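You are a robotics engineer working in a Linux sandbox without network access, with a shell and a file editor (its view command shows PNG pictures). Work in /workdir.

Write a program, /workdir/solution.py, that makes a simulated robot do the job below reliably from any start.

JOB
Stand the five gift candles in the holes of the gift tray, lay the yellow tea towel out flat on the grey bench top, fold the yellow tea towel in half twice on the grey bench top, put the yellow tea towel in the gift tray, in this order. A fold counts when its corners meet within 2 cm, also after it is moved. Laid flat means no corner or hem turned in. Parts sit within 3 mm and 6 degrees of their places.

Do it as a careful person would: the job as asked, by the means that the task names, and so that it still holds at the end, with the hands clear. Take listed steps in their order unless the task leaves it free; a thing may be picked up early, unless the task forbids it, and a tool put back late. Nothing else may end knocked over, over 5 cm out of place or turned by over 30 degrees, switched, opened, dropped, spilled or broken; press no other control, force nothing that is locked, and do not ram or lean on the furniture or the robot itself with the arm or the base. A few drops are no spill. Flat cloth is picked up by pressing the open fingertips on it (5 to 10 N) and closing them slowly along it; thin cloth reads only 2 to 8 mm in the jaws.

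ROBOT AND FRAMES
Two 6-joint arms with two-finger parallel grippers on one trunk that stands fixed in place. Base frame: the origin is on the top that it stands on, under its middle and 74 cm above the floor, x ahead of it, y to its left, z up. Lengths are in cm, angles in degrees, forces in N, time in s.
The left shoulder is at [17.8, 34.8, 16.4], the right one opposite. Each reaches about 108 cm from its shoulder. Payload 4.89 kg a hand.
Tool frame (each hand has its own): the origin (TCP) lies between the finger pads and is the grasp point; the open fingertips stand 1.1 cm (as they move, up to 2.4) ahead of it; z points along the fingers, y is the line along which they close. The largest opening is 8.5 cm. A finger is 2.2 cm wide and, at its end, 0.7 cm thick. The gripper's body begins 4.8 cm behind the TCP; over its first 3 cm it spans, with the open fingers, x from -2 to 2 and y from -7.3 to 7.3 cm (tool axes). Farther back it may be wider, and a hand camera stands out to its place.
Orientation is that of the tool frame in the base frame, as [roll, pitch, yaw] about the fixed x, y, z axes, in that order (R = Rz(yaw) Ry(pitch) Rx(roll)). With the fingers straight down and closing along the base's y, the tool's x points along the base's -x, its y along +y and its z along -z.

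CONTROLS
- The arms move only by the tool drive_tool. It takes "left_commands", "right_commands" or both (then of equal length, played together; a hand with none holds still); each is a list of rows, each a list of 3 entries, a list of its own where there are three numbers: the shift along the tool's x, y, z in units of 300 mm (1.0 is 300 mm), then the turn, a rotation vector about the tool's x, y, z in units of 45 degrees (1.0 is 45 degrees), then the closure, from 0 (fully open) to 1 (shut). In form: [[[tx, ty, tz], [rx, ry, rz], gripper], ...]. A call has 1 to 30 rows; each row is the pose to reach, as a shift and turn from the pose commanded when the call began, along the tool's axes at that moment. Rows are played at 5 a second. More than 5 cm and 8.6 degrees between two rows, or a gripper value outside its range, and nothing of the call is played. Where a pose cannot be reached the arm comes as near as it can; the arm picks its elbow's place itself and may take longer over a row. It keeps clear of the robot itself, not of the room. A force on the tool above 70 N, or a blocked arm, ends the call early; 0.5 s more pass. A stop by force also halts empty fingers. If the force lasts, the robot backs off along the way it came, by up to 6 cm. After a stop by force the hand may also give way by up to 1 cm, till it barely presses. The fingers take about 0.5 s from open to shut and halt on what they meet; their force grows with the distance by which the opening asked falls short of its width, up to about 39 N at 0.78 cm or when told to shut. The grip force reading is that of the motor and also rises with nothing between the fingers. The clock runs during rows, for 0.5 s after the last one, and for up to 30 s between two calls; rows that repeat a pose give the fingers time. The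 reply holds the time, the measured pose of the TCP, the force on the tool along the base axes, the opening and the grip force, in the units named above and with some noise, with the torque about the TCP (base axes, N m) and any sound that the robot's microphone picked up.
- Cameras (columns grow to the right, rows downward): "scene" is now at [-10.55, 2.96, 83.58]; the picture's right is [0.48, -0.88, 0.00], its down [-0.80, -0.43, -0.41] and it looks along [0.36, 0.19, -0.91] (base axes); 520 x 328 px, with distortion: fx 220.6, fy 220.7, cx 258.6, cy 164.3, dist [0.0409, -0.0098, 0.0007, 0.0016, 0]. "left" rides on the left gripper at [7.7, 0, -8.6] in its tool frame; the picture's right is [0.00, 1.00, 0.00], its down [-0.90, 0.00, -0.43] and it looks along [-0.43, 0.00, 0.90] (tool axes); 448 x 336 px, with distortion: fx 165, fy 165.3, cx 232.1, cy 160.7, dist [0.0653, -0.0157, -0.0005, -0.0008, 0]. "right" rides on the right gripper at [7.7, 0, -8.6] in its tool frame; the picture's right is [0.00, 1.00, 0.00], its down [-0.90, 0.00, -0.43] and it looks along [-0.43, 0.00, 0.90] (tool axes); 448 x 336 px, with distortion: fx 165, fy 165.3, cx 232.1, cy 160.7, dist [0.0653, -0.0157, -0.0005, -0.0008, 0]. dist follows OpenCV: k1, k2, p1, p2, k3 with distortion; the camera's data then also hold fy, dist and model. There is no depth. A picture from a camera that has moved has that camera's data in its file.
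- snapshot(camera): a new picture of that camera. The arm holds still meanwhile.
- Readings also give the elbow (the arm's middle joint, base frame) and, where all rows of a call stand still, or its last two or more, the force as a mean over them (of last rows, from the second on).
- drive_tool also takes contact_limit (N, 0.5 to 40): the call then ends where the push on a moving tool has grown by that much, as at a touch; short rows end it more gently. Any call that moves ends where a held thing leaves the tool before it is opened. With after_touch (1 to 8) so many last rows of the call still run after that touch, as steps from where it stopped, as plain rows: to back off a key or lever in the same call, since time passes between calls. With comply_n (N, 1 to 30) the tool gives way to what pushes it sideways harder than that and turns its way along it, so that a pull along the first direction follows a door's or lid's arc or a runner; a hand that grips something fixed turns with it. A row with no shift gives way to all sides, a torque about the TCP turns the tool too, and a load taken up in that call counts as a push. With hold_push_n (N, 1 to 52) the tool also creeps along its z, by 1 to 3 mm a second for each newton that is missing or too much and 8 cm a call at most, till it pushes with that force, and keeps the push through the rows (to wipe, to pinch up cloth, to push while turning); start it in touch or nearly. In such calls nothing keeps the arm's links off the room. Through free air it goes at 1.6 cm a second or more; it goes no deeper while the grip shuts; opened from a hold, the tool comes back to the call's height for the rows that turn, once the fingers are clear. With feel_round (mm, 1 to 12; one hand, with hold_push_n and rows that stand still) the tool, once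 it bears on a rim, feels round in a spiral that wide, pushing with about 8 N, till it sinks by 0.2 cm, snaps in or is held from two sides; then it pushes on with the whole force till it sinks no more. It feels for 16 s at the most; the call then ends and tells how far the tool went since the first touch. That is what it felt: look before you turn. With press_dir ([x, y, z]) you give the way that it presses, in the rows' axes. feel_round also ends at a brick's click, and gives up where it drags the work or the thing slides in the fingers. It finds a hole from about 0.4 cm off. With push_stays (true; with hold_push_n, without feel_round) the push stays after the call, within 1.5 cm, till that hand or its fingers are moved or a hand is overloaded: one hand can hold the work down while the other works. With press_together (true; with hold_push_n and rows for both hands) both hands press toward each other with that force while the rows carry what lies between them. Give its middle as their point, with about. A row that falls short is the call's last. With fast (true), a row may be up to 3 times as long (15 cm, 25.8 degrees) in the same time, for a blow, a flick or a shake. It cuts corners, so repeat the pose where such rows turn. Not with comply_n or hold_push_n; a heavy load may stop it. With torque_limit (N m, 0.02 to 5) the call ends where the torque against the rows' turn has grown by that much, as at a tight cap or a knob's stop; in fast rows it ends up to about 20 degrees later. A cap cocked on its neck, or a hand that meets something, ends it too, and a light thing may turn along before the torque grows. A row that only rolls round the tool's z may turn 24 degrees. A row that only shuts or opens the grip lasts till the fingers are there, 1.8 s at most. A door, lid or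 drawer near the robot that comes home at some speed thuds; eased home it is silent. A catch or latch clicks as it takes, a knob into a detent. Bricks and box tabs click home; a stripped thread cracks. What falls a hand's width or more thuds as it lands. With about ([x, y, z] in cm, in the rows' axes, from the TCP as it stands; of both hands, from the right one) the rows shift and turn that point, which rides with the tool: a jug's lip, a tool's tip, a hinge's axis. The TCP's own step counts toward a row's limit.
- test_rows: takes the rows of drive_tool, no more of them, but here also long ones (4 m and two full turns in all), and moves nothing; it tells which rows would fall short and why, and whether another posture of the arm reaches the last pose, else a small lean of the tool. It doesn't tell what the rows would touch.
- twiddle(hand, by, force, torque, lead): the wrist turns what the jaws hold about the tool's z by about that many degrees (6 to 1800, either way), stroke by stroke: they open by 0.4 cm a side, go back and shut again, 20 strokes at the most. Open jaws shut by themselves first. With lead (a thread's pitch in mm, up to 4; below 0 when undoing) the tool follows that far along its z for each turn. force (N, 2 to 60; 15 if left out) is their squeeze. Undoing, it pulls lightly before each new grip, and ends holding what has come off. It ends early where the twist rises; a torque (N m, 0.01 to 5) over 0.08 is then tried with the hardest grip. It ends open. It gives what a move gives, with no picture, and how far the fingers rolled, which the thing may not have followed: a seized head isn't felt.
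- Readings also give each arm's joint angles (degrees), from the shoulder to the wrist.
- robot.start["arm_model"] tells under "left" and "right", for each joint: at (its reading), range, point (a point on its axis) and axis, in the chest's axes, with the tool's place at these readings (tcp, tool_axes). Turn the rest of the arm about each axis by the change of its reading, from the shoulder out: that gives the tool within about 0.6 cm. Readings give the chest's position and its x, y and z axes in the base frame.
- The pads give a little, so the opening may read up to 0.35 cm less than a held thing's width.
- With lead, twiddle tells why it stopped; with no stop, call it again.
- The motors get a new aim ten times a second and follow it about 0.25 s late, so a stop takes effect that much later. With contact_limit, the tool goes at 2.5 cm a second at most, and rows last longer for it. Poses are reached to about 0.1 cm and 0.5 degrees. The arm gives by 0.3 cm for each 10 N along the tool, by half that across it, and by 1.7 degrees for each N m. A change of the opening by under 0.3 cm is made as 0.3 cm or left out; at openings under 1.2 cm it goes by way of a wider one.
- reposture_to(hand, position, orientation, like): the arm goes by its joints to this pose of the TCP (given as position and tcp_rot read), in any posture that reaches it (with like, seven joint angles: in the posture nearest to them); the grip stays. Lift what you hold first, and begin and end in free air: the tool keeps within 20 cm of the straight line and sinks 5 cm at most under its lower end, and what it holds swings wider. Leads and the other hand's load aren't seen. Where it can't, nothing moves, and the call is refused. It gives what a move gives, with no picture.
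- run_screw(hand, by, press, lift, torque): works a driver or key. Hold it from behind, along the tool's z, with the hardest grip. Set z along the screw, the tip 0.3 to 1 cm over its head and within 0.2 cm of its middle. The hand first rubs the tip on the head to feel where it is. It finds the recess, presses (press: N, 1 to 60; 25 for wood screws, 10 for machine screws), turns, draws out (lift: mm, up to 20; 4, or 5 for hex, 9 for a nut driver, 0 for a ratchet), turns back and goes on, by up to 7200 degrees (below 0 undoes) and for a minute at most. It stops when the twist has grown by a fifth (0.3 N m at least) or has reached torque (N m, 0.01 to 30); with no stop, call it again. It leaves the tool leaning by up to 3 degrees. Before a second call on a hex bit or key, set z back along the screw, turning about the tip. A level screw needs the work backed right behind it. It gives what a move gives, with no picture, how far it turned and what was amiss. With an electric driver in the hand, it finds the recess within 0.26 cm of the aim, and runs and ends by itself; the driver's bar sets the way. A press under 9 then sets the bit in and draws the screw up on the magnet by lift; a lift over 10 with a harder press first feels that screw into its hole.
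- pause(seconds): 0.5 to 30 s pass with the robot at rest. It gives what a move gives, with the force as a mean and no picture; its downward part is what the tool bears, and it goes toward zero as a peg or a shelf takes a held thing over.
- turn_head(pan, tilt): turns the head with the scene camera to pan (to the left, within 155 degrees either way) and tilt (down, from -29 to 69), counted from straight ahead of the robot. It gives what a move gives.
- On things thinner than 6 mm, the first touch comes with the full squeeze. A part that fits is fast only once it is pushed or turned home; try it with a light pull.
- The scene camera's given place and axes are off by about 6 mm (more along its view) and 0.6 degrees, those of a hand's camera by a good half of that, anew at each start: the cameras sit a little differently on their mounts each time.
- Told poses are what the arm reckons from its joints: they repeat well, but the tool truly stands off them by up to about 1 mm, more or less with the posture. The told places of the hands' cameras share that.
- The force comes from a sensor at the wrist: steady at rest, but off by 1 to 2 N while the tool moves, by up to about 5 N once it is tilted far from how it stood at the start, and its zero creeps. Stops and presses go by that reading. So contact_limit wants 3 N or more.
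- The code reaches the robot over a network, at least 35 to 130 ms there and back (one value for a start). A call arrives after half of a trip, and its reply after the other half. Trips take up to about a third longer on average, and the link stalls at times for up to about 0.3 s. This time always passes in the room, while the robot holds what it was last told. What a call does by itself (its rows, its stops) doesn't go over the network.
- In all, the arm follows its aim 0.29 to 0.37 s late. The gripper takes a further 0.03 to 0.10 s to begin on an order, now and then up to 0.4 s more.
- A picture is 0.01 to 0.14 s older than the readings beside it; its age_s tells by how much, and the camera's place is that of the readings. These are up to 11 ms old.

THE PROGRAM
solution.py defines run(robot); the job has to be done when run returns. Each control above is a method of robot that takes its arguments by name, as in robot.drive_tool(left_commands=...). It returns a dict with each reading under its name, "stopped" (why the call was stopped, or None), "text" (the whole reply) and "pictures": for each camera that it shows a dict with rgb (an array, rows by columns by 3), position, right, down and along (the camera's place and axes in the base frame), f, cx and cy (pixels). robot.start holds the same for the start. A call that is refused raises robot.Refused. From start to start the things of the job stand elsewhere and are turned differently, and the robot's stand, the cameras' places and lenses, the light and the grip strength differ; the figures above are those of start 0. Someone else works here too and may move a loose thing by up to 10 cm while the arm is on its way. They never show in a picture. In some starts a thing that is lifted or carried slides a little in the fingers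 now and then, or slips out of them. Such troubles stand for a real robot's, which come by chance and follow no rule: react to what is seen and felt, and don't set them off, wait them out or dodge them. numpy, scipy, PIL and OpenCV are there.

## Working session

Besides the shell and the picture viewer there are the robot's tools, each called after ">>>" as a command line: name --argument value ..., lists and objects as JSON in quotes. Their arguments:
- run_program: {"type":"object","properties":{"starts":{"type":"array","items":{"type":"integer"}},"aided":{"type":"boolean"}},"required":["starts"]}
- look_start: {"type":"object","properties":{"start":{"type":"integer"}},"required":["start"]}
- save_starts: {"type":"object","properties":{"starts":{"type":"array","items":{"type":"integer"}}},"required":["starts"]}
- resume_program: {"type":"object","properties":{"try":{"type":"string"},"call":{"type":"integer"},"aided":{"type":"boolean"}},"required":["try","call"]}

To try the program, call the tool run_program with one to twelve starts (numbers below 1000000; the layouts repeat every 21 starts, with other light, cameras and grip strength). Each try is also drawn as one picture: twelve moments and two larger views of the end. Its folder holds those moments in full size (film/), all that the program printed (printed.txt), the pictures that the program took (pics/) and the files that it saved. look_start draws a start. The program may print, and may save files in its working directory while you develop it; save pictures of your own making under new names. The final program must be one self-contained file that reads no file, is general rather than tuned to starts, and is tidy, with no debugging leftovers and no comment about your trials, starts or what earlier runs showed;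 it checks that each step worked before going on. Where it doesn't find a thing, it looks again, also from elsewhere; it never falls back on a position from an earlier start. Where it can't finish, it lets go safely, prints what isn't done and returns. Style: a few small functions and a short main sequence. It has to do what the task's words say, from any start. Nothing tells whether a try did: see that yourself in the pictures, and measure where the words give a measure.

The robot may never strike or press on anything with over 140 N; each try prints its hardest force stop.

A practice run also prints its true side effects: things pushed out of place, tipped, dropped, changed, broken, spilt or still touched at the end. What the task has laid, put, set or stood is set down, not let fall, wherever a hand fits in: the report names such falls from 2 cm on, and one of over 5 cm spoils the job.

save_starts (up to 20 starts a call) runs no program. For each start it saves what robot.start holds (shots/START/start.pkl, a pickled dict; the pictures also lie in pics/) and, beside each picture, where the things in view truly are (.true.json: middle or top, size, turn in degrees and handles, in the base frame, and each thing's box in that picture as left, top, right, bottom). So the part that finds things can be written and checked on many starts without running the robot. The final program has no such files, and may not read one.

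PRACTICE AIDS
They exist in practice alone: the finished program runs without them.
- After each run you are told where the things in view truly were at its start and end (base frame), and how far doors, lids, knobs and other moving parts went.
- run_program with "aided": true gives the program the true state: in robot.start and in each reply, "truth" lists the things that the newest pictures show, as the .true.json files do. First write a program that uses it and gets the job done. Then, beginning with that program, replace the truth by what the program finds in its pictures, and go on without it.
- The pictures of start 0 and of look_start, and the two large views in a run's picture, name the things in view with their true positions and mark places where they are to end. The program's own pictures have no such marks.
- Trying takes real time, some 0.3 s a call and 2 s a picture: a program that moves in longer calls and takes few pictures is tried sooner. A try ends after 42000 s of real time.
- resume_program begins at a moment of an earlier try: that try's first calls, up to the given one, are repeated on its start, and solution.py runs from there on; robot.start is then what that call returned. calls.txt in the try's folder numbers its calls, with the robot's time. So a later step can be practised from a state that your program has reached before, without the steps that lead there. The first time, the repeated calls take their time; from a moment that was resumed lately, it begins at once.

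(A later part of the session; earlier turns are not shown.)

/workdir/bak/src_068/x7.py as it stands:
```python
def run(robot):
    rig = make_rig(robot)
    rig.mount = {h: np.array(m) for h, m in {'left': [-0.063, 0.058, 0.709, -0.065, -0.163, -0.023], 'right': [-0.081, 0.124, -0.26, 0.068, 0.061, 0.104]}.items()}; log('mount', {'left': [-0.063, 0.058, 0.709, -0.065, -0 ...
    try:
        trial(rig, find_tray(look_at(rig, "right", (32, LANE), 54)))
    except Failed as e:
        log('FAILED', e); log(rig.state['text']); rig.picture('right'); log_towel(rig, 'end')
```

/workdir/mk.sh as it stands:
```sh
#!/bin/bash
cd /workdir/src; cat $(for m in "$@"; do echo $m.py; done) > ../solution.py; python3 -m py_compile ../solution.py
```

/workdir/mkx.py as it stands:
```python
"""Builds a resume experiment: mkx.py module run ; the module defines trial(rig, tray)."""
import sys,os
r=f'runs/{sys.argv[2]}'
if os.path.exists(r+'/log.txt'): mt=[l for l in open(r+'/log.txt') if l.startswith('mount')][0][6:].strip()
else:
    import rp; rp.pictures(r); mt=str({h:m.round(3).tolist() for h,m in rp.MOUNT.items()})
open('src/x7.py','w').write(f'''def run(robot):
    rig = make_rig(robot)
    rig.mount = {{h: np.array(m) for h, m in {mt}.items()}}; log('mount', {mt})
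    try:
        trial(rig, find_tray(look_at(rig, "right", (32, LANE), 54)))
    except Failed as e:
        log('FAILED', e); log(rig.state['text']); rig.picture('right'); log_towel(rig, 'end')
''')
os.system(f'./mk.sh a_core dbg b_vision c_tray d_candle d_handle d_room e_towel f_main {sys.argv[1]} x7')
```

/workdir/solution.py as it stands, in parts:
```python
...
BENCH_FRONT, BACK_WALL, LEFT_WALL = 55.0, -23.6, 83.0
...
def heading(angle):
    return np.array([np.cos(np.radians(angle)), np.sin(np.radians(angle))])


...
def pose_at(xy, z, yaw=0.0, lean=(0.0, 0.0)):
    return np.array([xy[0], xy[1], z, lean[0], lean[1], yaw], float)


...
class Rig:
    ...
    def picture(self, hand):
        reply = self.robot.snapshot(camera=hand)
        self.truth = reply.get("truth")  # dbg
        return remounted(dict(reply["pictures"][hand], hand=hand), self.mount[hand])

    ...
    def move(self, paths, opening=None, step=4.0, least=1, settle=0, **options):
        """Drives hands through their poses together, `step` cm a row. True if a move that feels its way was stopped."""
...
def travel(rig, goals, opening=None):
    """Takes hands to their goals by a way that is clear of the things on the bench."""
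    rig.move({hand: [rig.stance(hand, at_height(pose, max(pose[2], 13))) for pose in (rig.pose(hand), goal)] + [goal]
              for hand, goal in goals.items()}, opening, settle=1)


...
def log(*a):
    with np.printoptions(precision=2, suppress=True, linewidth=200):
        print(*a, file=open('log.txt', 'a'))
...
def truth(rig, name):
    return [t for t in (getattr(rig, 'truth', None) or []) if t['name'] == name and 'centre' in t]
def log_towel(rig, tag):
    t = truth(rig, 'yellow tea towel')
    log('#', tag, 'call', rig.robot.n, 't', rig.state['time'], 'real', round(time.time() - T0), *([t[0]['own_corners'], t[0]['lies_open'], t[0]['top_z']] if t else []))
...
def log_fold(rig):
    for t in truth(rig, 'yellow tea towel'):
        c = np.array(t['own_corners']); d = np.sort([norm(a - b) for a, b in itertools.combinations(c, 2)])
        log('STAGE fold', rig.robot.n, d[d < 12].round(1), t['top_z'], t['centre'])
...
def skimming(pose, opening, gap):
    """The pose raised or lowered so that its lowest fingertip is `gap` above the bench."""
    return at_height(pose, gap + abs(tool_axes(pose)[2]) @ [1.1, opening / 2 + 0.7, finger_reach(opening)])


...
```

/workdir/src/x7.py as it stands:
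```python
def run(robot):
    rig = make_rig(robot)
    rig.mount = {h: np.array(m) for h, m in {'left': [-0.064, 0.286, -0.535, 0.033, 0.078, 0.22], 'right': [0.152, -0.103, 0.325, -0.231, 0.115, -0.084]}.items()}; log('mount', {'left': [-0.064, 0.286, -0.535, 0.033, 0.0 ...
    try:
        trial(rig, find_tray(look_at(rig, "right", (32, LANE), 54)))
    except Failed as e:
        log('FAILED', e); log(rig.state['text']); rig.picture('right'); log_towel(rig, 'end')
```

>>> resume_program --try "068_start269" --call 582 --aided true

```text
start 269: the program ran to its end; ended at 1468 s after 7 calls; force stops 0; side effects: none; picture: runs/071_start269/film.png
truly, at the start (base frame, cm): gift tray middle [30.2, 19.7, 1.5], turned 101.0 degrees; gift candle middle [48.8, 44.6, 3.5], turned 90.0 degrees; gift candle middle [42.0, 44.5, 3.5], turned 90.0 degrees; gift candle middle [35.8, 52.6, 1.9], turned -178.0 degrees; gift candle middle [27.7, 43.7, 3.5], turned 142.0 degrees; gift candle middle [21.6, 44.4, 3.5], turned 90.0 degrees; yellow tea towel middle [32.2, -14.5, 2.0], its own corners [[21.5, -19.4, 0.1], [27.7, -12.0, 0.1], [30.4, 1.8, 0.1], [48.7, -18.0, 0.1]], 24% lying open; grey bench top top [15.7, -10.4, 0.0], turned -90.0 degrees; gift tray top [30.8, 16.8, 0.5], turned 101.0 degrees; tealight pack middle [49.2, -46.8, 1.0], turned 93.0 degrees; green t-shirt middle [15.7, 69.3, 3.6], its own corners (two of the hem, then the upper outer ends) [[23.6, 69.0, 0.3], [16.1, 67.1, 0.2], [13.8, 79.3, 0.1], [21.6, 62.2, 0.3]], the middle of its top edge [6.3, 74.6, 0.2], 18% lying open; birthday candle pack middle [41.4, -46.8, 0.9], turned 93.0 degrees; candle board middle [35.2, 44.5, 0.5], turned 90.0 degrees; matchbox middle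 [33.8, -46.8, 0.8], turned 93.0 degrees; green mailer right inner wall middle [39.5, -58.6, 0.2], turned to 0.0 degrees (shut 90.0, open 0.0); green mailer right wall top middle [39.5, -62.1, 0.2], turned to 0.0 degrees (shut 90.0, open 0.0)
truly, at the end (base frame, cm): gift tray middle [33.9, 20.0, 1.5], turned 90.0 degrees; gift candle middle [40.1, 31.6, 3.1], turned -17.0 degrees; gift candle middle [33.9, 31.5, 3.1], turned 19.0 degrees; gift candle middle [21.4, 31.5, 3.1], turned -133.0 degrees; gift candle middle [46.3, 31.5, 3.1], turned 96.0 degrees; gift candle middle [27.6, 31.4, 3.1], turned 56.0 degrees; yellow tea towel middle [43.1, -13.9, 0.4], its own corners [[51.9, -25.5, 0.3], [51.7, -25.7, 0.1], [52.1, -25.0, 0.1], [50.7, -25.3, 1.4]], 26% lying open; grey bench top top [15.7, -10.4, 0.0], turned -90.0 degrees; gift tray top [34.0, 17.1, 0.5], turned 90.0 degrees; tealight pack middle [49.2, -46.8, 1.0], turned 93.0 degrees; birthday candle pack middle [41.4, -46.8, 0.9], turned 93.0 degrees; matchbox middle [33.8, -46.8, 0.8], turned 93.0 degrees; candle board middle [35.2, 44.5, 0.5], turned 90.0 degrees; green mailer right inner wall middle [39.5, -58.6, 0.2], turned to 0.0 degrees (shut 90.0, open 0.0); green mailer right wall top middle [39.5, -62.1, 0.2], turned to 0.0 degrees (shut 90.0, open 0.0); green mailer right outer wall middle [39.5, -65.7, 0.2], turned to -0.0 degrees (shut 90.0, open 0.0)
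truly, parts that move: green mailer right inner wall turns from 90 (shut) to 0 (open) degrees: 0 at the start, 0 to 0 on the way, 0 at the end; green mailer right wall top turns from 90 (shut) to 0 (open) degrees: 0 at the start, 0 to 0 on the way, 0 at the end; green mailer right front ear turns from 90 (shut) to 0 (open) degrees: -0 at the start, -0 to -0 on the way, -0 at the end; green mailer right outer wall turns from 90 (shut) to 0 (open) degrees: -0 at the start, -0 to -0 on the way, -0 at the end; green mailer right back ear turns from 90 (shut) to 0 (open) degrees: 0 at the start, 0 to 0 on the way, 0 at the end
```

```bash
cd /workdir; r=$(ls -d runs/* | tail -1); cat $r/log.txt | cut -c1-220; python3 - <<E
import cv2,numpy as np,glob
fs=sorted(glob.glob('$r/pics/*_right.png'))
print(fs)
ims=[cv2.resize(cv2.imread(n),None,fx=1.5,fy=1.5,interpolation=cv2.INTER_CUBIC) for n in fs[3:9]]
cv2.imwrite('v/a.png',np.vstack([np.hstack(ims[:3]),np.hstack(ims[3:])]))
E
```

```text
mount {'left': [-0.064, 0.286, -0.535, 0.033, 0.078, 0.22], 'right': [0.152, -0.103, 0.325, -0.231, 0.115, -0.084]}
   . 1 t=1458.1 right [ 53.38 -15.69  43.06  25.1   -0.02   0.18] F [0.7, 0.1, -1.6] w 8.51 0.1
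  contrast 0.71
# begin call 3 t 1458.1 real 3 [[51.9, -25.5, 0.3], [51.7, -25.7, 0.1], [52.1, -25.0, 0.1], [50.7, -25.3, 1.4]] 0.26 1.7
STAGE fold 3 [0.3 0.6 0.8 1.6 1.7 1.9] 1.7 [43.1, -13.9, 0.4]
   . 4 t=1463.2 right [ 51.78 -30.49   3.98  -0.2    0.1   90.  ] F [0.4, 0.4, -0.8] w 8.51 0.1
   !! margin right -2.0 [ 51.9 -28.4   4.    0.    0.  180. ]
   . 6 t=1468.4 right [ 51.92 -28.19   6.06   1.57   7.18 179.49] F [0.4, 0.5, 0.4] w 8.51 0.0
   !! right hand out of reach, approached as far as the arm can: row 22 (row 22: joint 6 at its end (1 is at the shoulder); short by 2.1 cm and 7.0 degrees)
FAILED a pose is out of reach
time: 1468.4
left_position: [46.08, 25.9, 22.06]
left_tcp_rot: [179.9, -0.4, 179.7]
left_wrist_force: [0.2, -0.2, 1.0]
left_torque: [0.02, 0.01, 0.01]
left_width: 3.01
left_grip_force: 0.0
left_joint angles: [3.8, -8.1, 0.0, 116.2, 107.7, 90.1, 3.6]
left_elbow: [-0.08, 41.71, 58.5]
right_position: [51.92, -28.19, 6.06]
right_tcp_rot: [172.8, 1.5, -0.6]
right_wrist_force: [0.4, 0.5, 0.4]
right_torque: [-0.09, 0.04, 0.01]
right_width: 8.51
right_grip_force: 0.0
right_joint angles: [4.2, 13.1, 0.0, 121.2, 132.2, 97.1, -175.2]
right_elbow: [15.51, -40.6, 57.81]
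right hand out of reach, approached as far as the arm can: row 22 (row 22: joint 6 at its end (1 is at the shoulder); short by 2.1 cm and 7.0 degrees)
right joints allow a turn about the tool's z of: [350.0, 0.0]
chest position: [-0.0, 0.01, 16.4]
chest axes: [[1.0, 0.0, 0.0], [0.0, 1.0, 0.0], [0.0, 0.0, 1.0]]
head pan, tilt: [31.9, 65.7]
# end call 7 t 1468.4 real 12 [[51.9, -25.5, 0.3], [51.7, -25.7, 0.1], [52.1, -25.0, 0.1], [50.7, -25.3, 1.4]] 0.26 1.7
['runs/071_start269/pics/641_right.png', 'runs/071_start269/pics/643_right.png', 'runs/071_start269/pics/644_right.png', 'runs/071_start269/pics/646_right.png', 'runs/071_start269/pics/648_right.png']Traceback (most recent call last):
  File "<stdin>", line 5, in <module>
    return _nx.concatenate(arrs, 1, dtype=dtype, casting=casting)
           ~~~~~~~~~~~~~~~^^^^^^^^^^^^^^^^^^^^^^^^^^^^^^^^^^^^^^^
ValueError: need at least one array to concatenate
```

View /workdir/v/a.png

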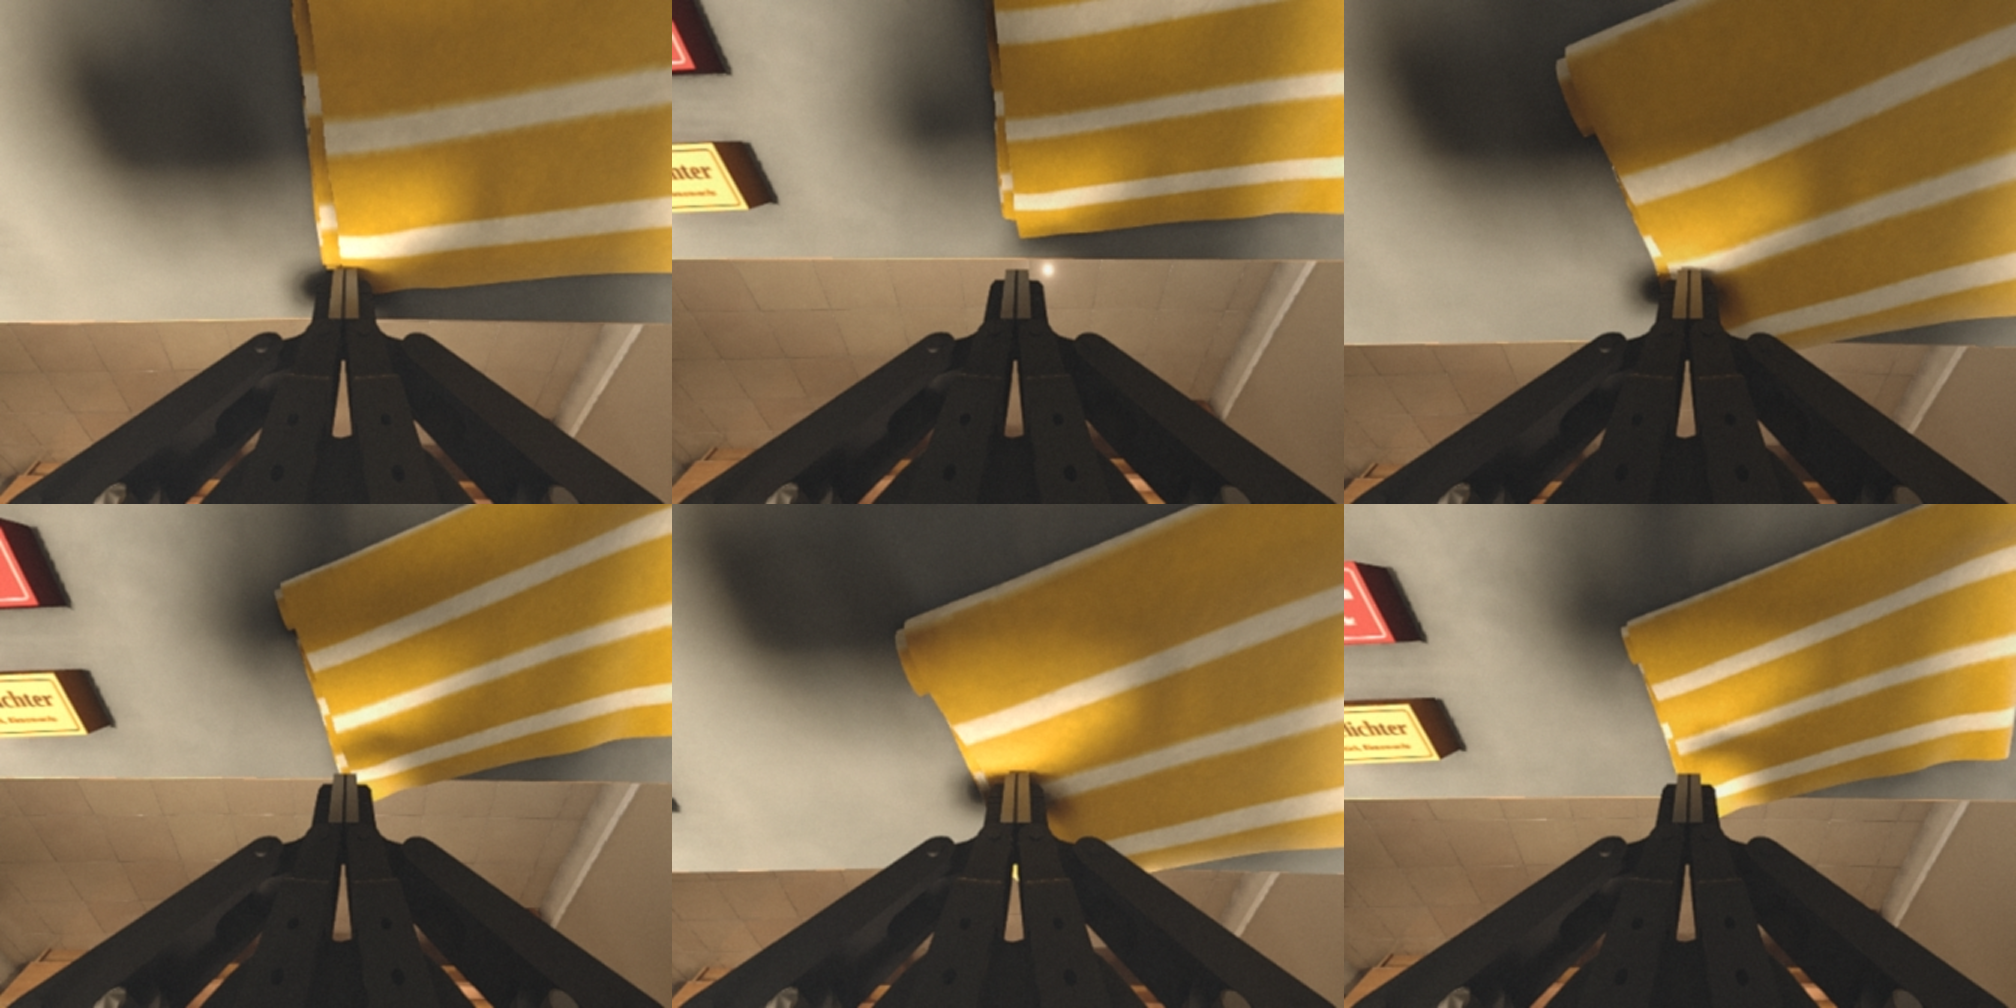

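```bash
cd /workdir; cat > src/y6.py <<'E'
def side_views(rig, c):
    for pose in (pose_at((BENCH_FRONT + 3, c[1] + 2), 2, 90, (80, 0)), pose_at(c + (0, -4), 4, 90, (0, 0))):
        try:
            travel(rig, {'right': pose}, 8.5); rig.picture('right')
        except Failed as e: log(e)
def trial(rig, tray):
    def look(tag):
        rig.picture('right'); log_towel(rig, tag); log_fold(rig)
    look('begin')
    c = np.array(truth(rig, 'yellow tea towel')[0]['own_corners'])[:3].mean(0)[:2]
    side_views(rig, c)
    for name, way, back in (('pat 2.5', 0, 2.5), ('pat 1.5', 0, 1.5), ('pat .7', 0, 0.7)):
        path = [skimming(pose_at(c + (0, 1) - back * heading(way), 0, way), 0, gap) for gap in (8, 2.5, 0.2, 0.2, 8)]
        travel(rig, {'right': path[0]}, 0)
        rig.move({'right': path[:-1]}, step=0.8, settle=3)
        look(name + ' down')
        rig.move({'right': path[-1]}, step=0.8, settle=3)
        look(name)
    side_views(rig, c)
E
SOL=bak/final_068.py python3 mkx.py y6 069_start269; tail -3 solution.py
```

```text
        trial(rig, find_tray(look_at(rig, "right", (32, LANE), 54)))
    except Failed as e:
        log('FAILED', e); log(rig.state['text']); rig.picture('right'); log_towel(rig, 'end')
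```

>>> resume_program --try "068_start269" --call 582 --aided true

```text
start 269: the program ran to its end; ended at 1507 s after 26 calls; force stops 0; side effects: none; picture: runs/072_start269/film.png
truly, at the start (base frame, cm): gift tray middle [30.2, 19.7, 1.5], turned 101.0 degrees; gift candle middle [48.8, 44.6, 3.5], turned 90.0 degrees; gift candle middle [42.0, 44.5, 3.5], turned 90.0 degrees; gift candle middle [35.8, 52.6, 1.9], turned -178.0 degrees; gift candle middle [27.7, 43.7, 3.5], turned 142.0 degrees; gift candle middle [21.6, 44.4, 3.5], turned 90.0 degrees; yellow tea towel middle [32.2, -14.5, 2.0], its own corners [[21.5, -19.4, 0.1], [27.7, -12.0, 0.1], [30.4, 1.8, 0.1], [48.7, -18.0, 0.1]], 24% lying open; grey bench top top [15.7, -10.4, 0.0], turned -90.0 degrees; gift tray top [30.8, 16.8, 0.5], turned 101.0 degrees; tealight pack middle [49.2, -46.8, 1.0], turned 93.0 degrees; green t-shirt middle [15.7, 69.3, 3.6], its own corners (two of the hem, then the upper outer ends) [[23.6, 69.0, 0.3], [16.1, 67.1, 0.2], [13.8, 79.3, 0.1], [21.6, 62.2, 0.3]], the middle of its top edge [6.3, 74.6, 0.2], 18% lying open; birthday candle pack middle [41.4, -46.8, 0.9], turned 93.0 degrees; candle board middle [35.2, 44.5, 0.5], turned 90.0 degrees; matchbox middle [33.8, -46.8, 0.8], turned 93.0 degrees; green mailer right inner wall middle [39.5, -58.6, 0.2], turned to 0.0 degrees (shut 90.0, open 0.0); green mailer right wall top middle [39.5, -62.1, 0.2], turned to 0.0 degrees (shut 90.0, open 0.0)
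truly, at the end (base frame, cm): gift tray middle [33.9, 20.0, 1.5], turned 90.0 degrees; gift candle middle [40.1, 31.6, 3.1], turned -17.0 degrees; gift candle middle [33.9, 31.5, 3.1], turned 19.0 degrees; gift candle middle [21.4, 31.5, 3.1], turned -133.0 degrees; gift candle middle [46.3, 31.5, 3.1], turned 96.0 degrees; gift candle middle [27.6, 31.4, 3.1], turned 56.0 degrees; yellow tea towel middle [43.1, -13.9, 0.4], its own corners [[51.9, -25.5, 0.3], [51.7, -25.7, 0.2], [52.1, -25.0, 0.1], [50.7, -25.4, 1.3]], 26% lying open; grey bench top top [15.7, -10.4, 0.0], turned -90.0 degrees; gift tray top [34.0, 17.1, 0.5], turned 90.0 degrees; tealight pack middle [49.2, -46.8, 1.0], turned 93.0 degrees; birthday candle pack middle [41.4, -46.8, 0.9], turned 93.0 degrees; matchbox middle [33.8, -46.8, 0.8], turned 93.0 degrees; candle board middle [35.2, 44.5, 0.5], turned 90.0 degrees; green mailer right back ear middle [30.5, -66.7, 0.2], turned to 0.0 degrees (shut 90.0, open 0.0)
truly, parts that move: green mailer right inner wall turns from 90 (shut) to 0 (open) degrees: 0 at the start, 0 to 0 on the way, 0 at the end; green mailer right wall top turns from 90 (shut) to 0 (open) degrees: 0 at the start, 0 to 0 on the way, 0 at the end; green mailer right front ear turns from 90 (shut) to 0 (open) degrees: -0 at the start, -0 to -0 on the way, -0 at the end; green mailer right outer wall turns from 90 (shut) to 0 (open) degrees: -0 at the start, -0 to -0 on the way, -0 at the end; green mailer right back ear turns from 90 (shut) to 0 (open) degrees: 0 at the start, 0 to 0 on the way, 0 at the end
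```

```bash
cd /workdir; r=$(ls -d runs/* | tail -1); cat $r/log.txt | cut -c1-220; python3 - <<E
import cv2,numpy as np,glob
fs=sorted(glob.glob('$r/pics/*_right.png'))
print(fs)
ims=[cv2.resize(cv2.imread(n),None,fx=2,fy=2,interpolation=cv2.INTER_CUBIC) for n in fs[3:5]+fs[-3:-1]]
cv2.imwrite('v/a.png',np.vstack([np.hstack(ims[:2]),np.hstack(ims[2:])]))
E
```

```text
mount {'left': [-0.064, 0.286, -0.535, 0.033, 0.078, 0.22], 'right': [0.152, -0.103, 0.325, -0.231, 0.115, -0.084]}
   . 1 t=1458.1 right [ 53.38 -15.69  43.06  25.1   -0.02   0.18] F [0.7, 0.1, -1.6] w 8.51 0.1
  contrast 0.71
# begin call 3 t 1458.1 real 2 [[51.9, -25.5, 0.3], [51.7, -25.7, 0.1], [52.1, -25.0, 0.1], [50.7, -25.3, 1.4]] 0.26 1.7
STAGE fold 3 [0.3 0.6 0.8 1.6 1.7 1.9] 1.7 [43.1, -13.9, 0.4]
   . 4 t=1464.0 right [ 57.86 -23.46   1.93  80.    -0.16  89.98] F [0.2, 0.3, -0.5] w 8.51 0.1
   . 6 t=1468.4 right [ 51.99 -29.39   3.99   0.2    0.1   89.9 ] F [0.3, 0.6, 0.0] w 8.51 0.0
   . 8 t=1472.6 right [ 49.32 -24.41  10.41  -0.1    0.3    0.1 ] F [1.0, 0.5, -0.7] w 0.0 32.5
   . 9 t=1476.3 right [ 49.44 -24.36   2.84   0.2   -0.2    0.1 ] F [-1.3, -0.1, 6.3] w 0.0 33.1
# pat 2.5 down call 10 t 1476.3 real 20 [[51.9, -25.5, 0.3], [51.7, -25.7, 0.1], [52.1, -25.0, 0.1], [50.9, -25.4, 0.6]] 0.26 1.7
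STAGE fold 10 [0.3 0.6 0.8 1.  1.  1.4] 1.7 [43.1, -13.9, 0.4]
   . 11 t=1479.6 right [ 49.34 -24.37  10.17  -0.2    0.2    0.1 ] F [0.6, -0.5, -1.5] w 0.0 32.9
# pat 2.5 call 12 t 1479.6 real 26 [[51.9, -25.5, 0.3], [51.7, -25.7, 0.2], [52.1, -25.0, 0.1], [50.7, -25.4, 1.4]] 0.26 1.7
STAGE fold 12 [0.3 0.6 0.8 1.6 1.6 2. ] 1.7 [43.1, -13.9, 0.4]
   . 13 t=1481.1 right [ 50.41 -24.43  10.43   0.1   -0.2   -0.4 ] F [0.6, -0.3, -0.4] w 0.0 32.4
   . 14 t=1484.8 right [ 50.44 -24.44   2.79   0.    -0.2    0.1 ] F [0.0, 0.0, 5.1] w 0.0 32.7
# pat 1.5 down call 15 t 1484.8 real 36 [[52.0, -25.5, 0.2], [51.7, -25.7, 0.1], [52.1, -25.0, 0.1], [50.8, -25.4, 0.3]] 0.26 1.7
STAGE fold 15 [0.4 0.5 0.8 1.  1.2 1.4] 1.7 [43.1, -13.9, 0.4]
   . 16 t=1488.2 right [ 50.34 -24.29  10.16  -0.2    0.2    0.1 ] F [0.7, -0.3, -0.8] w 0.0 32.1
# pat 1.5 call 17 t 1488.2 real 43 [[51.9, -25.5, 0.3], [51.7, -25.7, 0.2], [52.1, -25.0, 0.1], [50.7, -25.4, 1.3]] 0.26 1.7
STAGE fold 17 [0.3 0.6 0.8 1.5 1.6 1.9] 1.7 [43.1, -13.9, 0.4]
   . 18 t=1489.7 right [ 51.17 -24.43  10.41  -0.2    0.2    0.1 ] F [0.1, -0.7, -0.7] w 0.0 32.9
   . 19 t=1493.4 right [ 51.27 -24.39   2.8    0.1   -0.1    0.1 ] F [0.4, -1.2, 5.7] w 0.0 32.2
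# pat .7 down call 20 t 1493.4 real 53 [[51.9, -25.4, 0.2], [51.7, -25.7, 0.1], [52.1, -25.0, 0.1], [50.8, -25.4, 0.3]] 0.26 1.7
STAGE fold 20 [0.4 0.5 0.8 1.  1.1 1.4] 1.7 [43.1, -13.8, 0.4]
   . 21 t=1496.7 right [ 51.13 -24.42  10.23   0.1   -0.2    0.1 ] F [0.6, -0.1, -1.4] w 0.0 32.4
# pat .7 call 22 t 1496.7 real 59 [[51.9, -25.5, 0.3], [51.7, -25.7, 0.2], [52.1, -25.0, 0.1], [50.7, -25.4, 1.3]] 0.26 1.7
STAGE fold 22 [0.3 0.6 0.8 1.5 1.6 1.9] 1.7 [43.1, -13.9, 0.4]
   . 23 t=1502.9 right [ 58.03 -23.43   2.    79.9   -0.28  89.8 ] F [-0.1, 0.1, -0.2] w 8.51 0.0
   . 25 t=1507.2 right [ 51.89 -29.42   4.     0.1    0.3   90.1 ] F [0.4, -0.4, -0.6] w 8.51 0.0
['runs/072_start269/pics/641_right.png', 'runs/072_start269/pics/643_right.png', 'runs/072_start269/pics/644_right.png', 'runs/072_start269/pics/646_right.png', 'runs/072_start269/pics/648_right.png', 'runs/072_start269/pics/651_right.png', 'runs/072_start269/pics/653_right.png', 'runs/072_start269/pics/656_right.png', 'runs/072_start269/pics/658_right.png', 'runs/072_start269/pics/661_right.png', 'runs/072_start269/pics/663_right.png', 'runs/072_start269/pics/665_right.png', 'runs/072_start269/pics/667_right.png']
```

View /workdir/v/a.png

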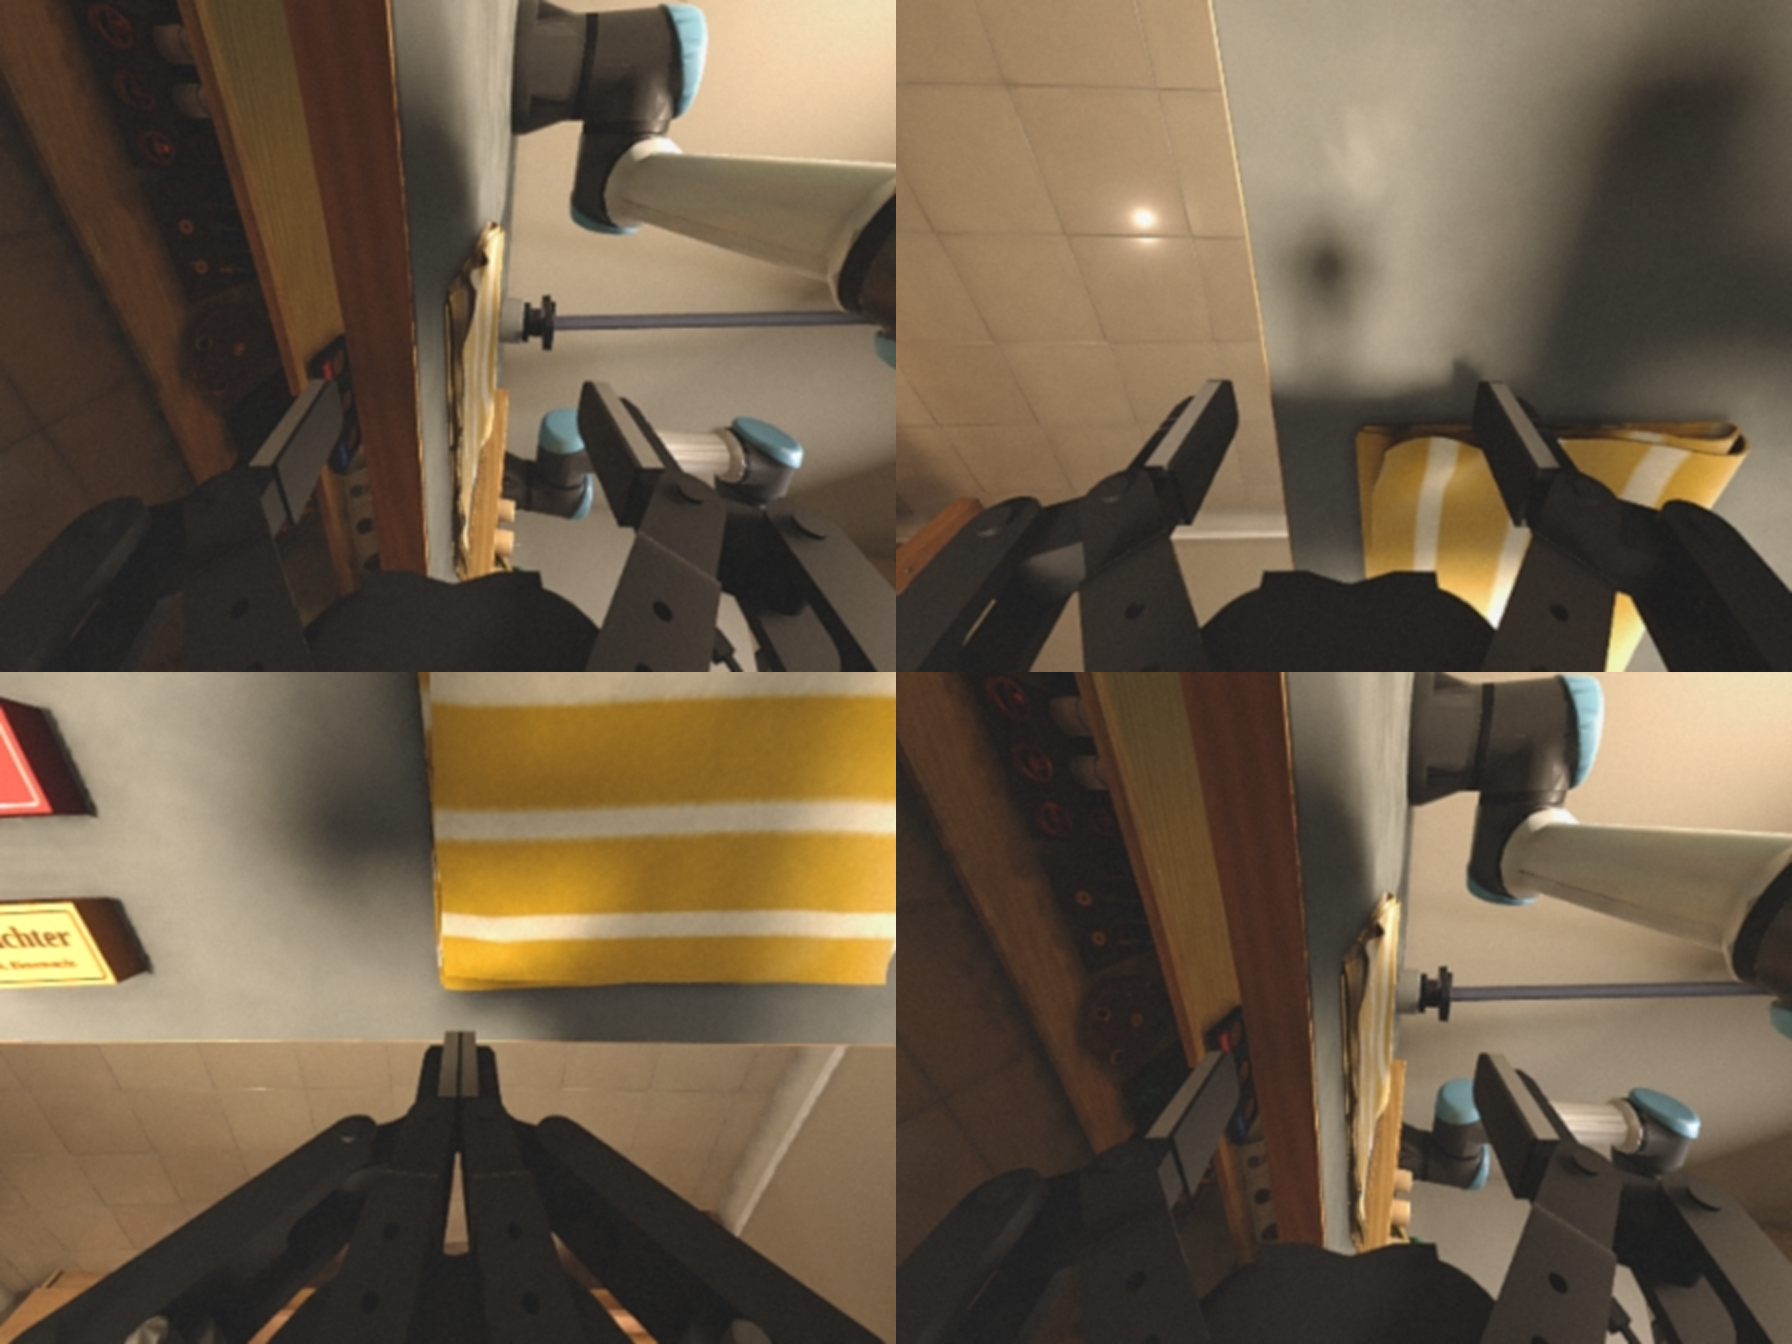

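```bash
cd /workdir; head -c 1500 m59.py; echo; head -c 600 m67.py; echo; cat > bias.py <<'E'
import numpy as np,itertools,re,sys
D={}
for f in sys.argv[1:]:
    src=open(f).read(); ns={}
    exec(src[:src.index('for k,')],ns); D.update({(f,k):v for k,v in ns['D'].items()})
rows=[]
for k,((x,y,a),cs,co) in D.items():
    co=np.array(co); ahead=(a+45)%180-45   # direction of the carry
    u=np.array([np.cos(np.radians(ahead)),np.sin(np.radians(ahead))]); v=np.array([u[1],-u[0]])
    if (co.mean(0)[:2]-(x,y))@u<0: u=-u
    if (co.mean(0)[:2]-(x,y))@v<0: v=-v
    o=np.argsort(co[:,2],kind='stable'); c=co[o]
    rel=np.c_[(c[:,:2]-c[:3,:2].mean(0))@u,(c[:,:2]-c[:3,:2].mean(0))@v,c[:,2]]
    sp=max(np.linalg.norm(p-q) for p,q in itertools.combinations(co,2))
    rows.append(rel); print(k[1],round(sp,2),o,' | '.join('%5.1f %5.1f %4.1f'%tuple(r) for r in rel))
print(np.mean(rows,0).round(2)); print(np.std(rows,0).round(2))
E
python3 bias.py m59.py m67.py m68.py
```

```text
import numpy as np, itertools
D={200:([35.2,17.2,9],[[45.6,25.2],[47.6,12.9],[46.6,19.1],[44.7,31.3],[48.6,6.8]],[[42.6,6.5,0.7],[42.3,5.9,0.9],[42.2,6.0,1.1],[42.2,5.8,0.6]]),
201:([31.2,16.8,109],[[33.3,29.6],[27.5,27.7],[39.2,31.7],[21.5,25.7],[15.7,23.7]],[[22.9,3.0,0.6],[23.8,3.0,1.2],[23.2,2.7,1.0],[23.6,2.6,1.0]]),
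202:([33.2,18.2,107],[[35.8,31.0],[24.0,27.5],[29.9,29.2],[18.0,25.7],[41.7,32.8]],[[24.5,4.0,0.9],[25.1,4.2,1.0],[24.9,4.6,1.2],[24.5,4.5,0.7]]),
203:([34.7,19.3,88],[[35.0,30.9],[41.2,30.7],[28.8,30.9],[22.6,31.3],[47.4,30.5]],[[22.0,8.7,0.7],[22.4,9.1,1.2],[22.5,8.5,1.0],[22.4,8.5,0.8]]),
204:([32.9,16.5,78],[[47.4,25.2],[35.3,27.9],[41.5,26.5],[23.3,30.4],[29.3,29.2]],[[18.6,8.0,0.8],[19.1,8.4,0.9],[19.0,8.7,1.1],[18.4,8.1,0.6]]),
205:([29.8,17.7,80],[[44.2,26.8],[32.0,29.0],[38.0,27.9],[25.9,30.1],[19.8,31.3]],[[15.8,9.1,0.6],[16.6,9.7,1.1],[16.2,8.7,0.9],[15.8,9.1,0.8]]),
206:([30.4,19.6,100],[[34.4,32.0],[28.4,30.9],[16.1,28.7],[40.5,33.2],[22.3,29.8]],[[22.2,6.4,1.2],[21.9,6.5,1.6],[20.6,6.8,1.8],[20.7,6.8,1.4]]),
207:([35.6,15.6,89],[[35.9,27.1],[42.0,26.9],[29.7,27.2],[23.5,27.3],[48.3,26.8]],[[22.8,5.0,0.6],[23.5,5.3,1.1],[23.2,5.0,0.9],[23.3,4.7,0.9]]),
208:([26.2,16.8,14],[[37.5,19.7],[35.9,25.6],[39.0,13.6],[40.5,7.7],[34.4,31.6]],[[33.7,6.1,0.6],[33.8,6.5,1.3],[34.3,6.4,0.9],[34.3,6.3,0.8]]),
209:([34.1,19.5,88],[[40.7,30.9],[46.9,30.6],[34.4,31.1],[28.2,31.3],[22.1,31.4]],[[21.5,8.2,0.6],[21.7,8.7,0.9],[21.6,9.6,1.1],[22.2,8.1,0.6]]),
210:([3
import numpy as np,itertools
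D={212:((30.9,18.9,-105),[(27.9,7.7),(21.9,9.3),(34.0,6.3),(40.0,4.6),(16.0,10.8)],[[17.7,16.5,0.7],[17.8,16.6,0.9],[17.7,17.5,1.7],[17.7,16.6,0.6]]),
220:((26.3,15.2,10),[(36.5,23.4),(35.4,29.5),(37.7,17.2),(38.8,11.2),(39.9,5.0)],[[33.2,3.8,0.7],[33.9,5.8,1.0],[32.5,4.1,0.9],[33.7,4.2,0.6]]),
254:((30.7,19.0,-105),[(27.7,7.8),(39.8,4.7),(33.7,6.3),(15.8,11.0),(21.8,9.4)],[[18.0,17.9,0.6],[18.9,17.5,2.0],[18.0,17.3,1.0],[18.2,17.2,0.9]]),
255:((29.7,9.8,59),[(40.9,16.5),(30.3,22.9),(35.6,19.7),(46.3,13.4),(24.9,26.0)],[[13.6,6.4,0.7],[14.0,6.5,1.1],[13.9,6.6,1.2],Traceback (most recent call last):
  File "/workdir/bias.py", line 5, in <module>
    exec(src[:src.index('for k,')],ns); D.update({(f,k):v for k,v in ns['D'].items()})
              ~~~~~~~~~^^^^^^^^^^
ValueError: substring not found
```

```bash
cd /workdir; sed -i "s/src\[:src.index('for k,')\]/src[:src.index(']])}')+4]/" bias.py; python3 bias.py m59.py m67.py m68.py
```

```text
200 0.81 [3 0 1 2]  -0.2   0.2  0.6 |   0.3  -0.4  0.7 |  -0.1   0.2  0.9 |  -0.2   0.0  1.1
201 1.08 [0 2 3 1]  -0.3   0.2  0.6 |   0.1   0.1  1.0 |   0.3  -0.3  1.0 |  -0.0  -0.6  1.2
202 0.78 [3 0 1 2]  -0.3   0.1  0.7 |   0.2   0.3  0.9 |   0.1  -0.4  1.0 |  -0.3  -0.3  1.2
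203 0.75 [0 3 2 1]  -0.1   0.3  0.7 |   0.1  -0.1  0.8 |   0.1  -0.2  1.0 |  -0.5  -0.1  1.2
204 0.98 [3 0 1 2]   0.1   0.3  0.6 |   0.2   0.1  0.8 |  -0.3  -0.3  0.9 |  -0.6  -0.2  1.1
205 1.12 [0 3 2 1]  -0.1   0.2  0.6 |  -0.1   0.2  0.8 |   0.2  -0.3  0.9 |  -0.8  -0.5  1.1
206 1.75 [0 3 1 2]   0.3  -0.6  1.2 |  -0.4   0.8  1.4 |   0.1  -0.3  1.6 |  -0.4   0.9  1.8
207 0.91 [0 2 3 1]  -0.1   0.3  0.6 |  -0.1  -0.1  0.9 |   0.2  -0.2  0.9 |  -0.4  -0.4  1.1
208 0.81 [0 3 2 1]  -0.4   0.1  0.6 |   0.2   0.0  0.8 |   0.2  -0.1  0.9 |  -0.2  -0.3  1.3
209 1.69 [0 3 1 2]   0.1   0.3  0.6 |   0.2  -0.4  0.6 |  -0.4   0.1  0.9 |  -1.3   0.2  1.1
210 0.64 [3 0 1 2]  -0.2   0.2  0.6 |   0.3   0.0  0.7 |  -0.1  -0.3  0.9 |  -0.2  -0.1  1.1
211 1.75 [3 0 1 2]   0.1  -0.5  0.6 |   0.1   0.4  0.9 |  -0.2   0.2  1.1 |  -1.3   0.4  1.2
212 1.42 [3 0 1 2]  -0.0   0.0  0.6 |   0.1   0.0  0.7 |  -0.0  -0.1  0.9 |  -0.9   0.3  1.7
220 2.2 [3 0 2 1]   0.6  -0.1  0.6 |   0.0   0.2  0.7 |  -0.6  -0.2  0.9 |   1.1  -1.6  1.0
254 1.71 [0 3 2 1]  -0.4   0.2  0.6 |   0.2  -0.2  0.9 |   0.2   0.0  1.0 |  -0.2  -0.8  2.0
255 0.66 [3 0 1 2]  -0.2   0.2  0.6 |   0.2   0.1  0.7 |  -0.1  -0.2  1.1 |  -0.1  -0.1  1.2
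256 0.73 [3 0 1 2]  -0.0   0.1  0.6 |   0.1   0.2  0.8 |  -0.1  -0.3  0.9 |  -0.6   0.1  1.0
257 0.99 [0 3 2 1]  -0.1  -0.0  0.6 |   0.0   0.1  0.8 |   0.0  -0.1  0.9 |  -0.8  -0.4  1.1
258 0.95 [1 2 3 0]   0.1   0.0  0.6 |   0.1   0.1  0.8 |  -0.1  -0.1  0.9 |  -0.7   0.0  1.1
259 1.12 [3 0 1 2]  -0.4   0.2  0.6 |   0.3   0.2  0.7 |   0.1  -0.5  0.9 |  -0.3  -0.6  1.1
260 1.62 [0 3 2 1]  -0.3  -0.0  0.8 |   0.1   0.1  1.0 |   0.1  -0.0  1.2 |  -1.4   0.4  1.3
261 1.27 [3 0 1 2]   0.0  -0.1  0.6 |  -0.0   0.2  0.7 |  -0.0  -0.2  0.9 |  -1.1   0.3  1.1
262 0.68 [3 0 1 2]  -0.1  -0.0  0.6 |   0.1   0.2  0.8 |  -0.0  -0.1  0.9 |  -0.5  -0.0  1.1
263 1.06 [1 2 0 3]   0.2  -0.2  0.9 |  -0.2   0.1  0.9 |  -0.0   0.1  1.3 |  -0.5  -0.3  1.7
264 1.03 [1 2 3 0]   0.2  -0.1  0.6 |   0.2  -0.1  0.8 |  -0.3   0.2  1.1 |  -0.6  -0.0  1.3
265 1.18 [3 0 1 2]   0.1   0.1  0.7 |   0.0   0.3  0.9 |  -0.1  -0.4  1.0 |  -0.9  -0.0  1.3
266 1.96 [1 2 0 3]  -0.1   0.3  0.6 |   0.2  -0.8  0.6 |  -0.1   0.5  0.8 |  -1.4  -0.4  1.7
267 1.3 [3 0 1 2]   0.2  -0.1  0.6 |   0.0   0.2  0.7 |  -0.2  -0.1  0.9 |  -1.0   0.3  1.1
268 0.87 [0 3 2 1]  -0.2   0.3  0.6 |   0.1  -0.1  0.7 |   0.1  -0.2  0.9 |  -0.2  -0.4  1.1
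269 2.22 [2 1 0 3]   0.2  -0.2  0.6 |   0.1   0.3  0.7 |  -0.3  -0.1  0.9 |  -1.7  -0.0  1.8
270 2.0 [1 2 3 0]   0.2  -0.6  0.6 |   0.2   0.2  0.7 |  -0.4   0.3  1.6 |  -1.2   0.1  1.9
271 1.08 [2 1 3 0]   0.3  -0.1  0.8 |   0.3   0.0  1.0 |  -0.6   0.1  1.4 |   0.2  -0.2  1.5
272 1.36 [3 0 1 2]   0.1   0.1  0.6 |  -0.0   0.1  0.8 |  -0.0  -0.2  1.0 |  -1.0   0.1  1.4
273 0.87 [3 0 1 2]   0.1  -0.2  0.6 |  -0.1   0.1  0.7 |  -0.0   0.0  0.9 |  -0.6  -0.2  1.1
274 1.17 [1 2 0 3]   0.4  -0.5  1.0 |  -0.2   0.3  1.1 |  -0.2   0.2  1.3 |  -0.4   0.3  1.5
[[-0.01  0.02  0.66]
 [ 0.09  0.07  0.81]
 [-0.08 -0.09  1.02]
 [-0.6  -0.12  1.3 ]]
[[0.24 0.25 0.13]
 [0.16 0.26 0.15]
 [0.22 0.21 0.2 ]
 [0.52 0.43 0.28]]
```

```bash
cd /workdir; for r in $(ls -d runs/0[5-7]*); do if [ -f $r/log.txt ] && grep -q 'STAGE fold' $r/log.txt; then echo "$r $(grep -c 'STAGE fold' $r/log.txt)"; fi; done | tr '\n' ';'; echo; cat lf.sh
```

```text
runs/051_start115 2;runs/052_start107 3;runs/057_start124 3;runs/058_start127 3;runs/058_start130 3;runs/058_start133 3;runs/058_start135 3;runs/058_start136 3;runs/058_start137 3;runs/058_start138 3;runs/058_start140 3;runs/058_start143 3;runs/058_start144 3;runs/058_start146 3;runs/062_start211 1;runs/063_start211 1;runs/069_start269 1;runs/070_start269 10;runs/071_start269 1;runs/072_start269 7;
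#!/bin/bash
for r in "$@"; do echo "== $r"; awk '/STAGE flat/{p=1} p||!f{print}' f=$(grep -c "STAGE flat" runs/$r/log.txt) runs/$r/log.txt | grep "^#\|under\|^held\|^depth\|STAGE fold\|widths\|!!\|TROUBLE\|FAIL" | sed 's/ t [0-9.]* real [0-9]*//; s/, /,/g; s/ call//; s/\],\[/ | /g; s/\[\[//; s/\]\].* / ^/; s/^# //; s/stopped in row//' ; done
```

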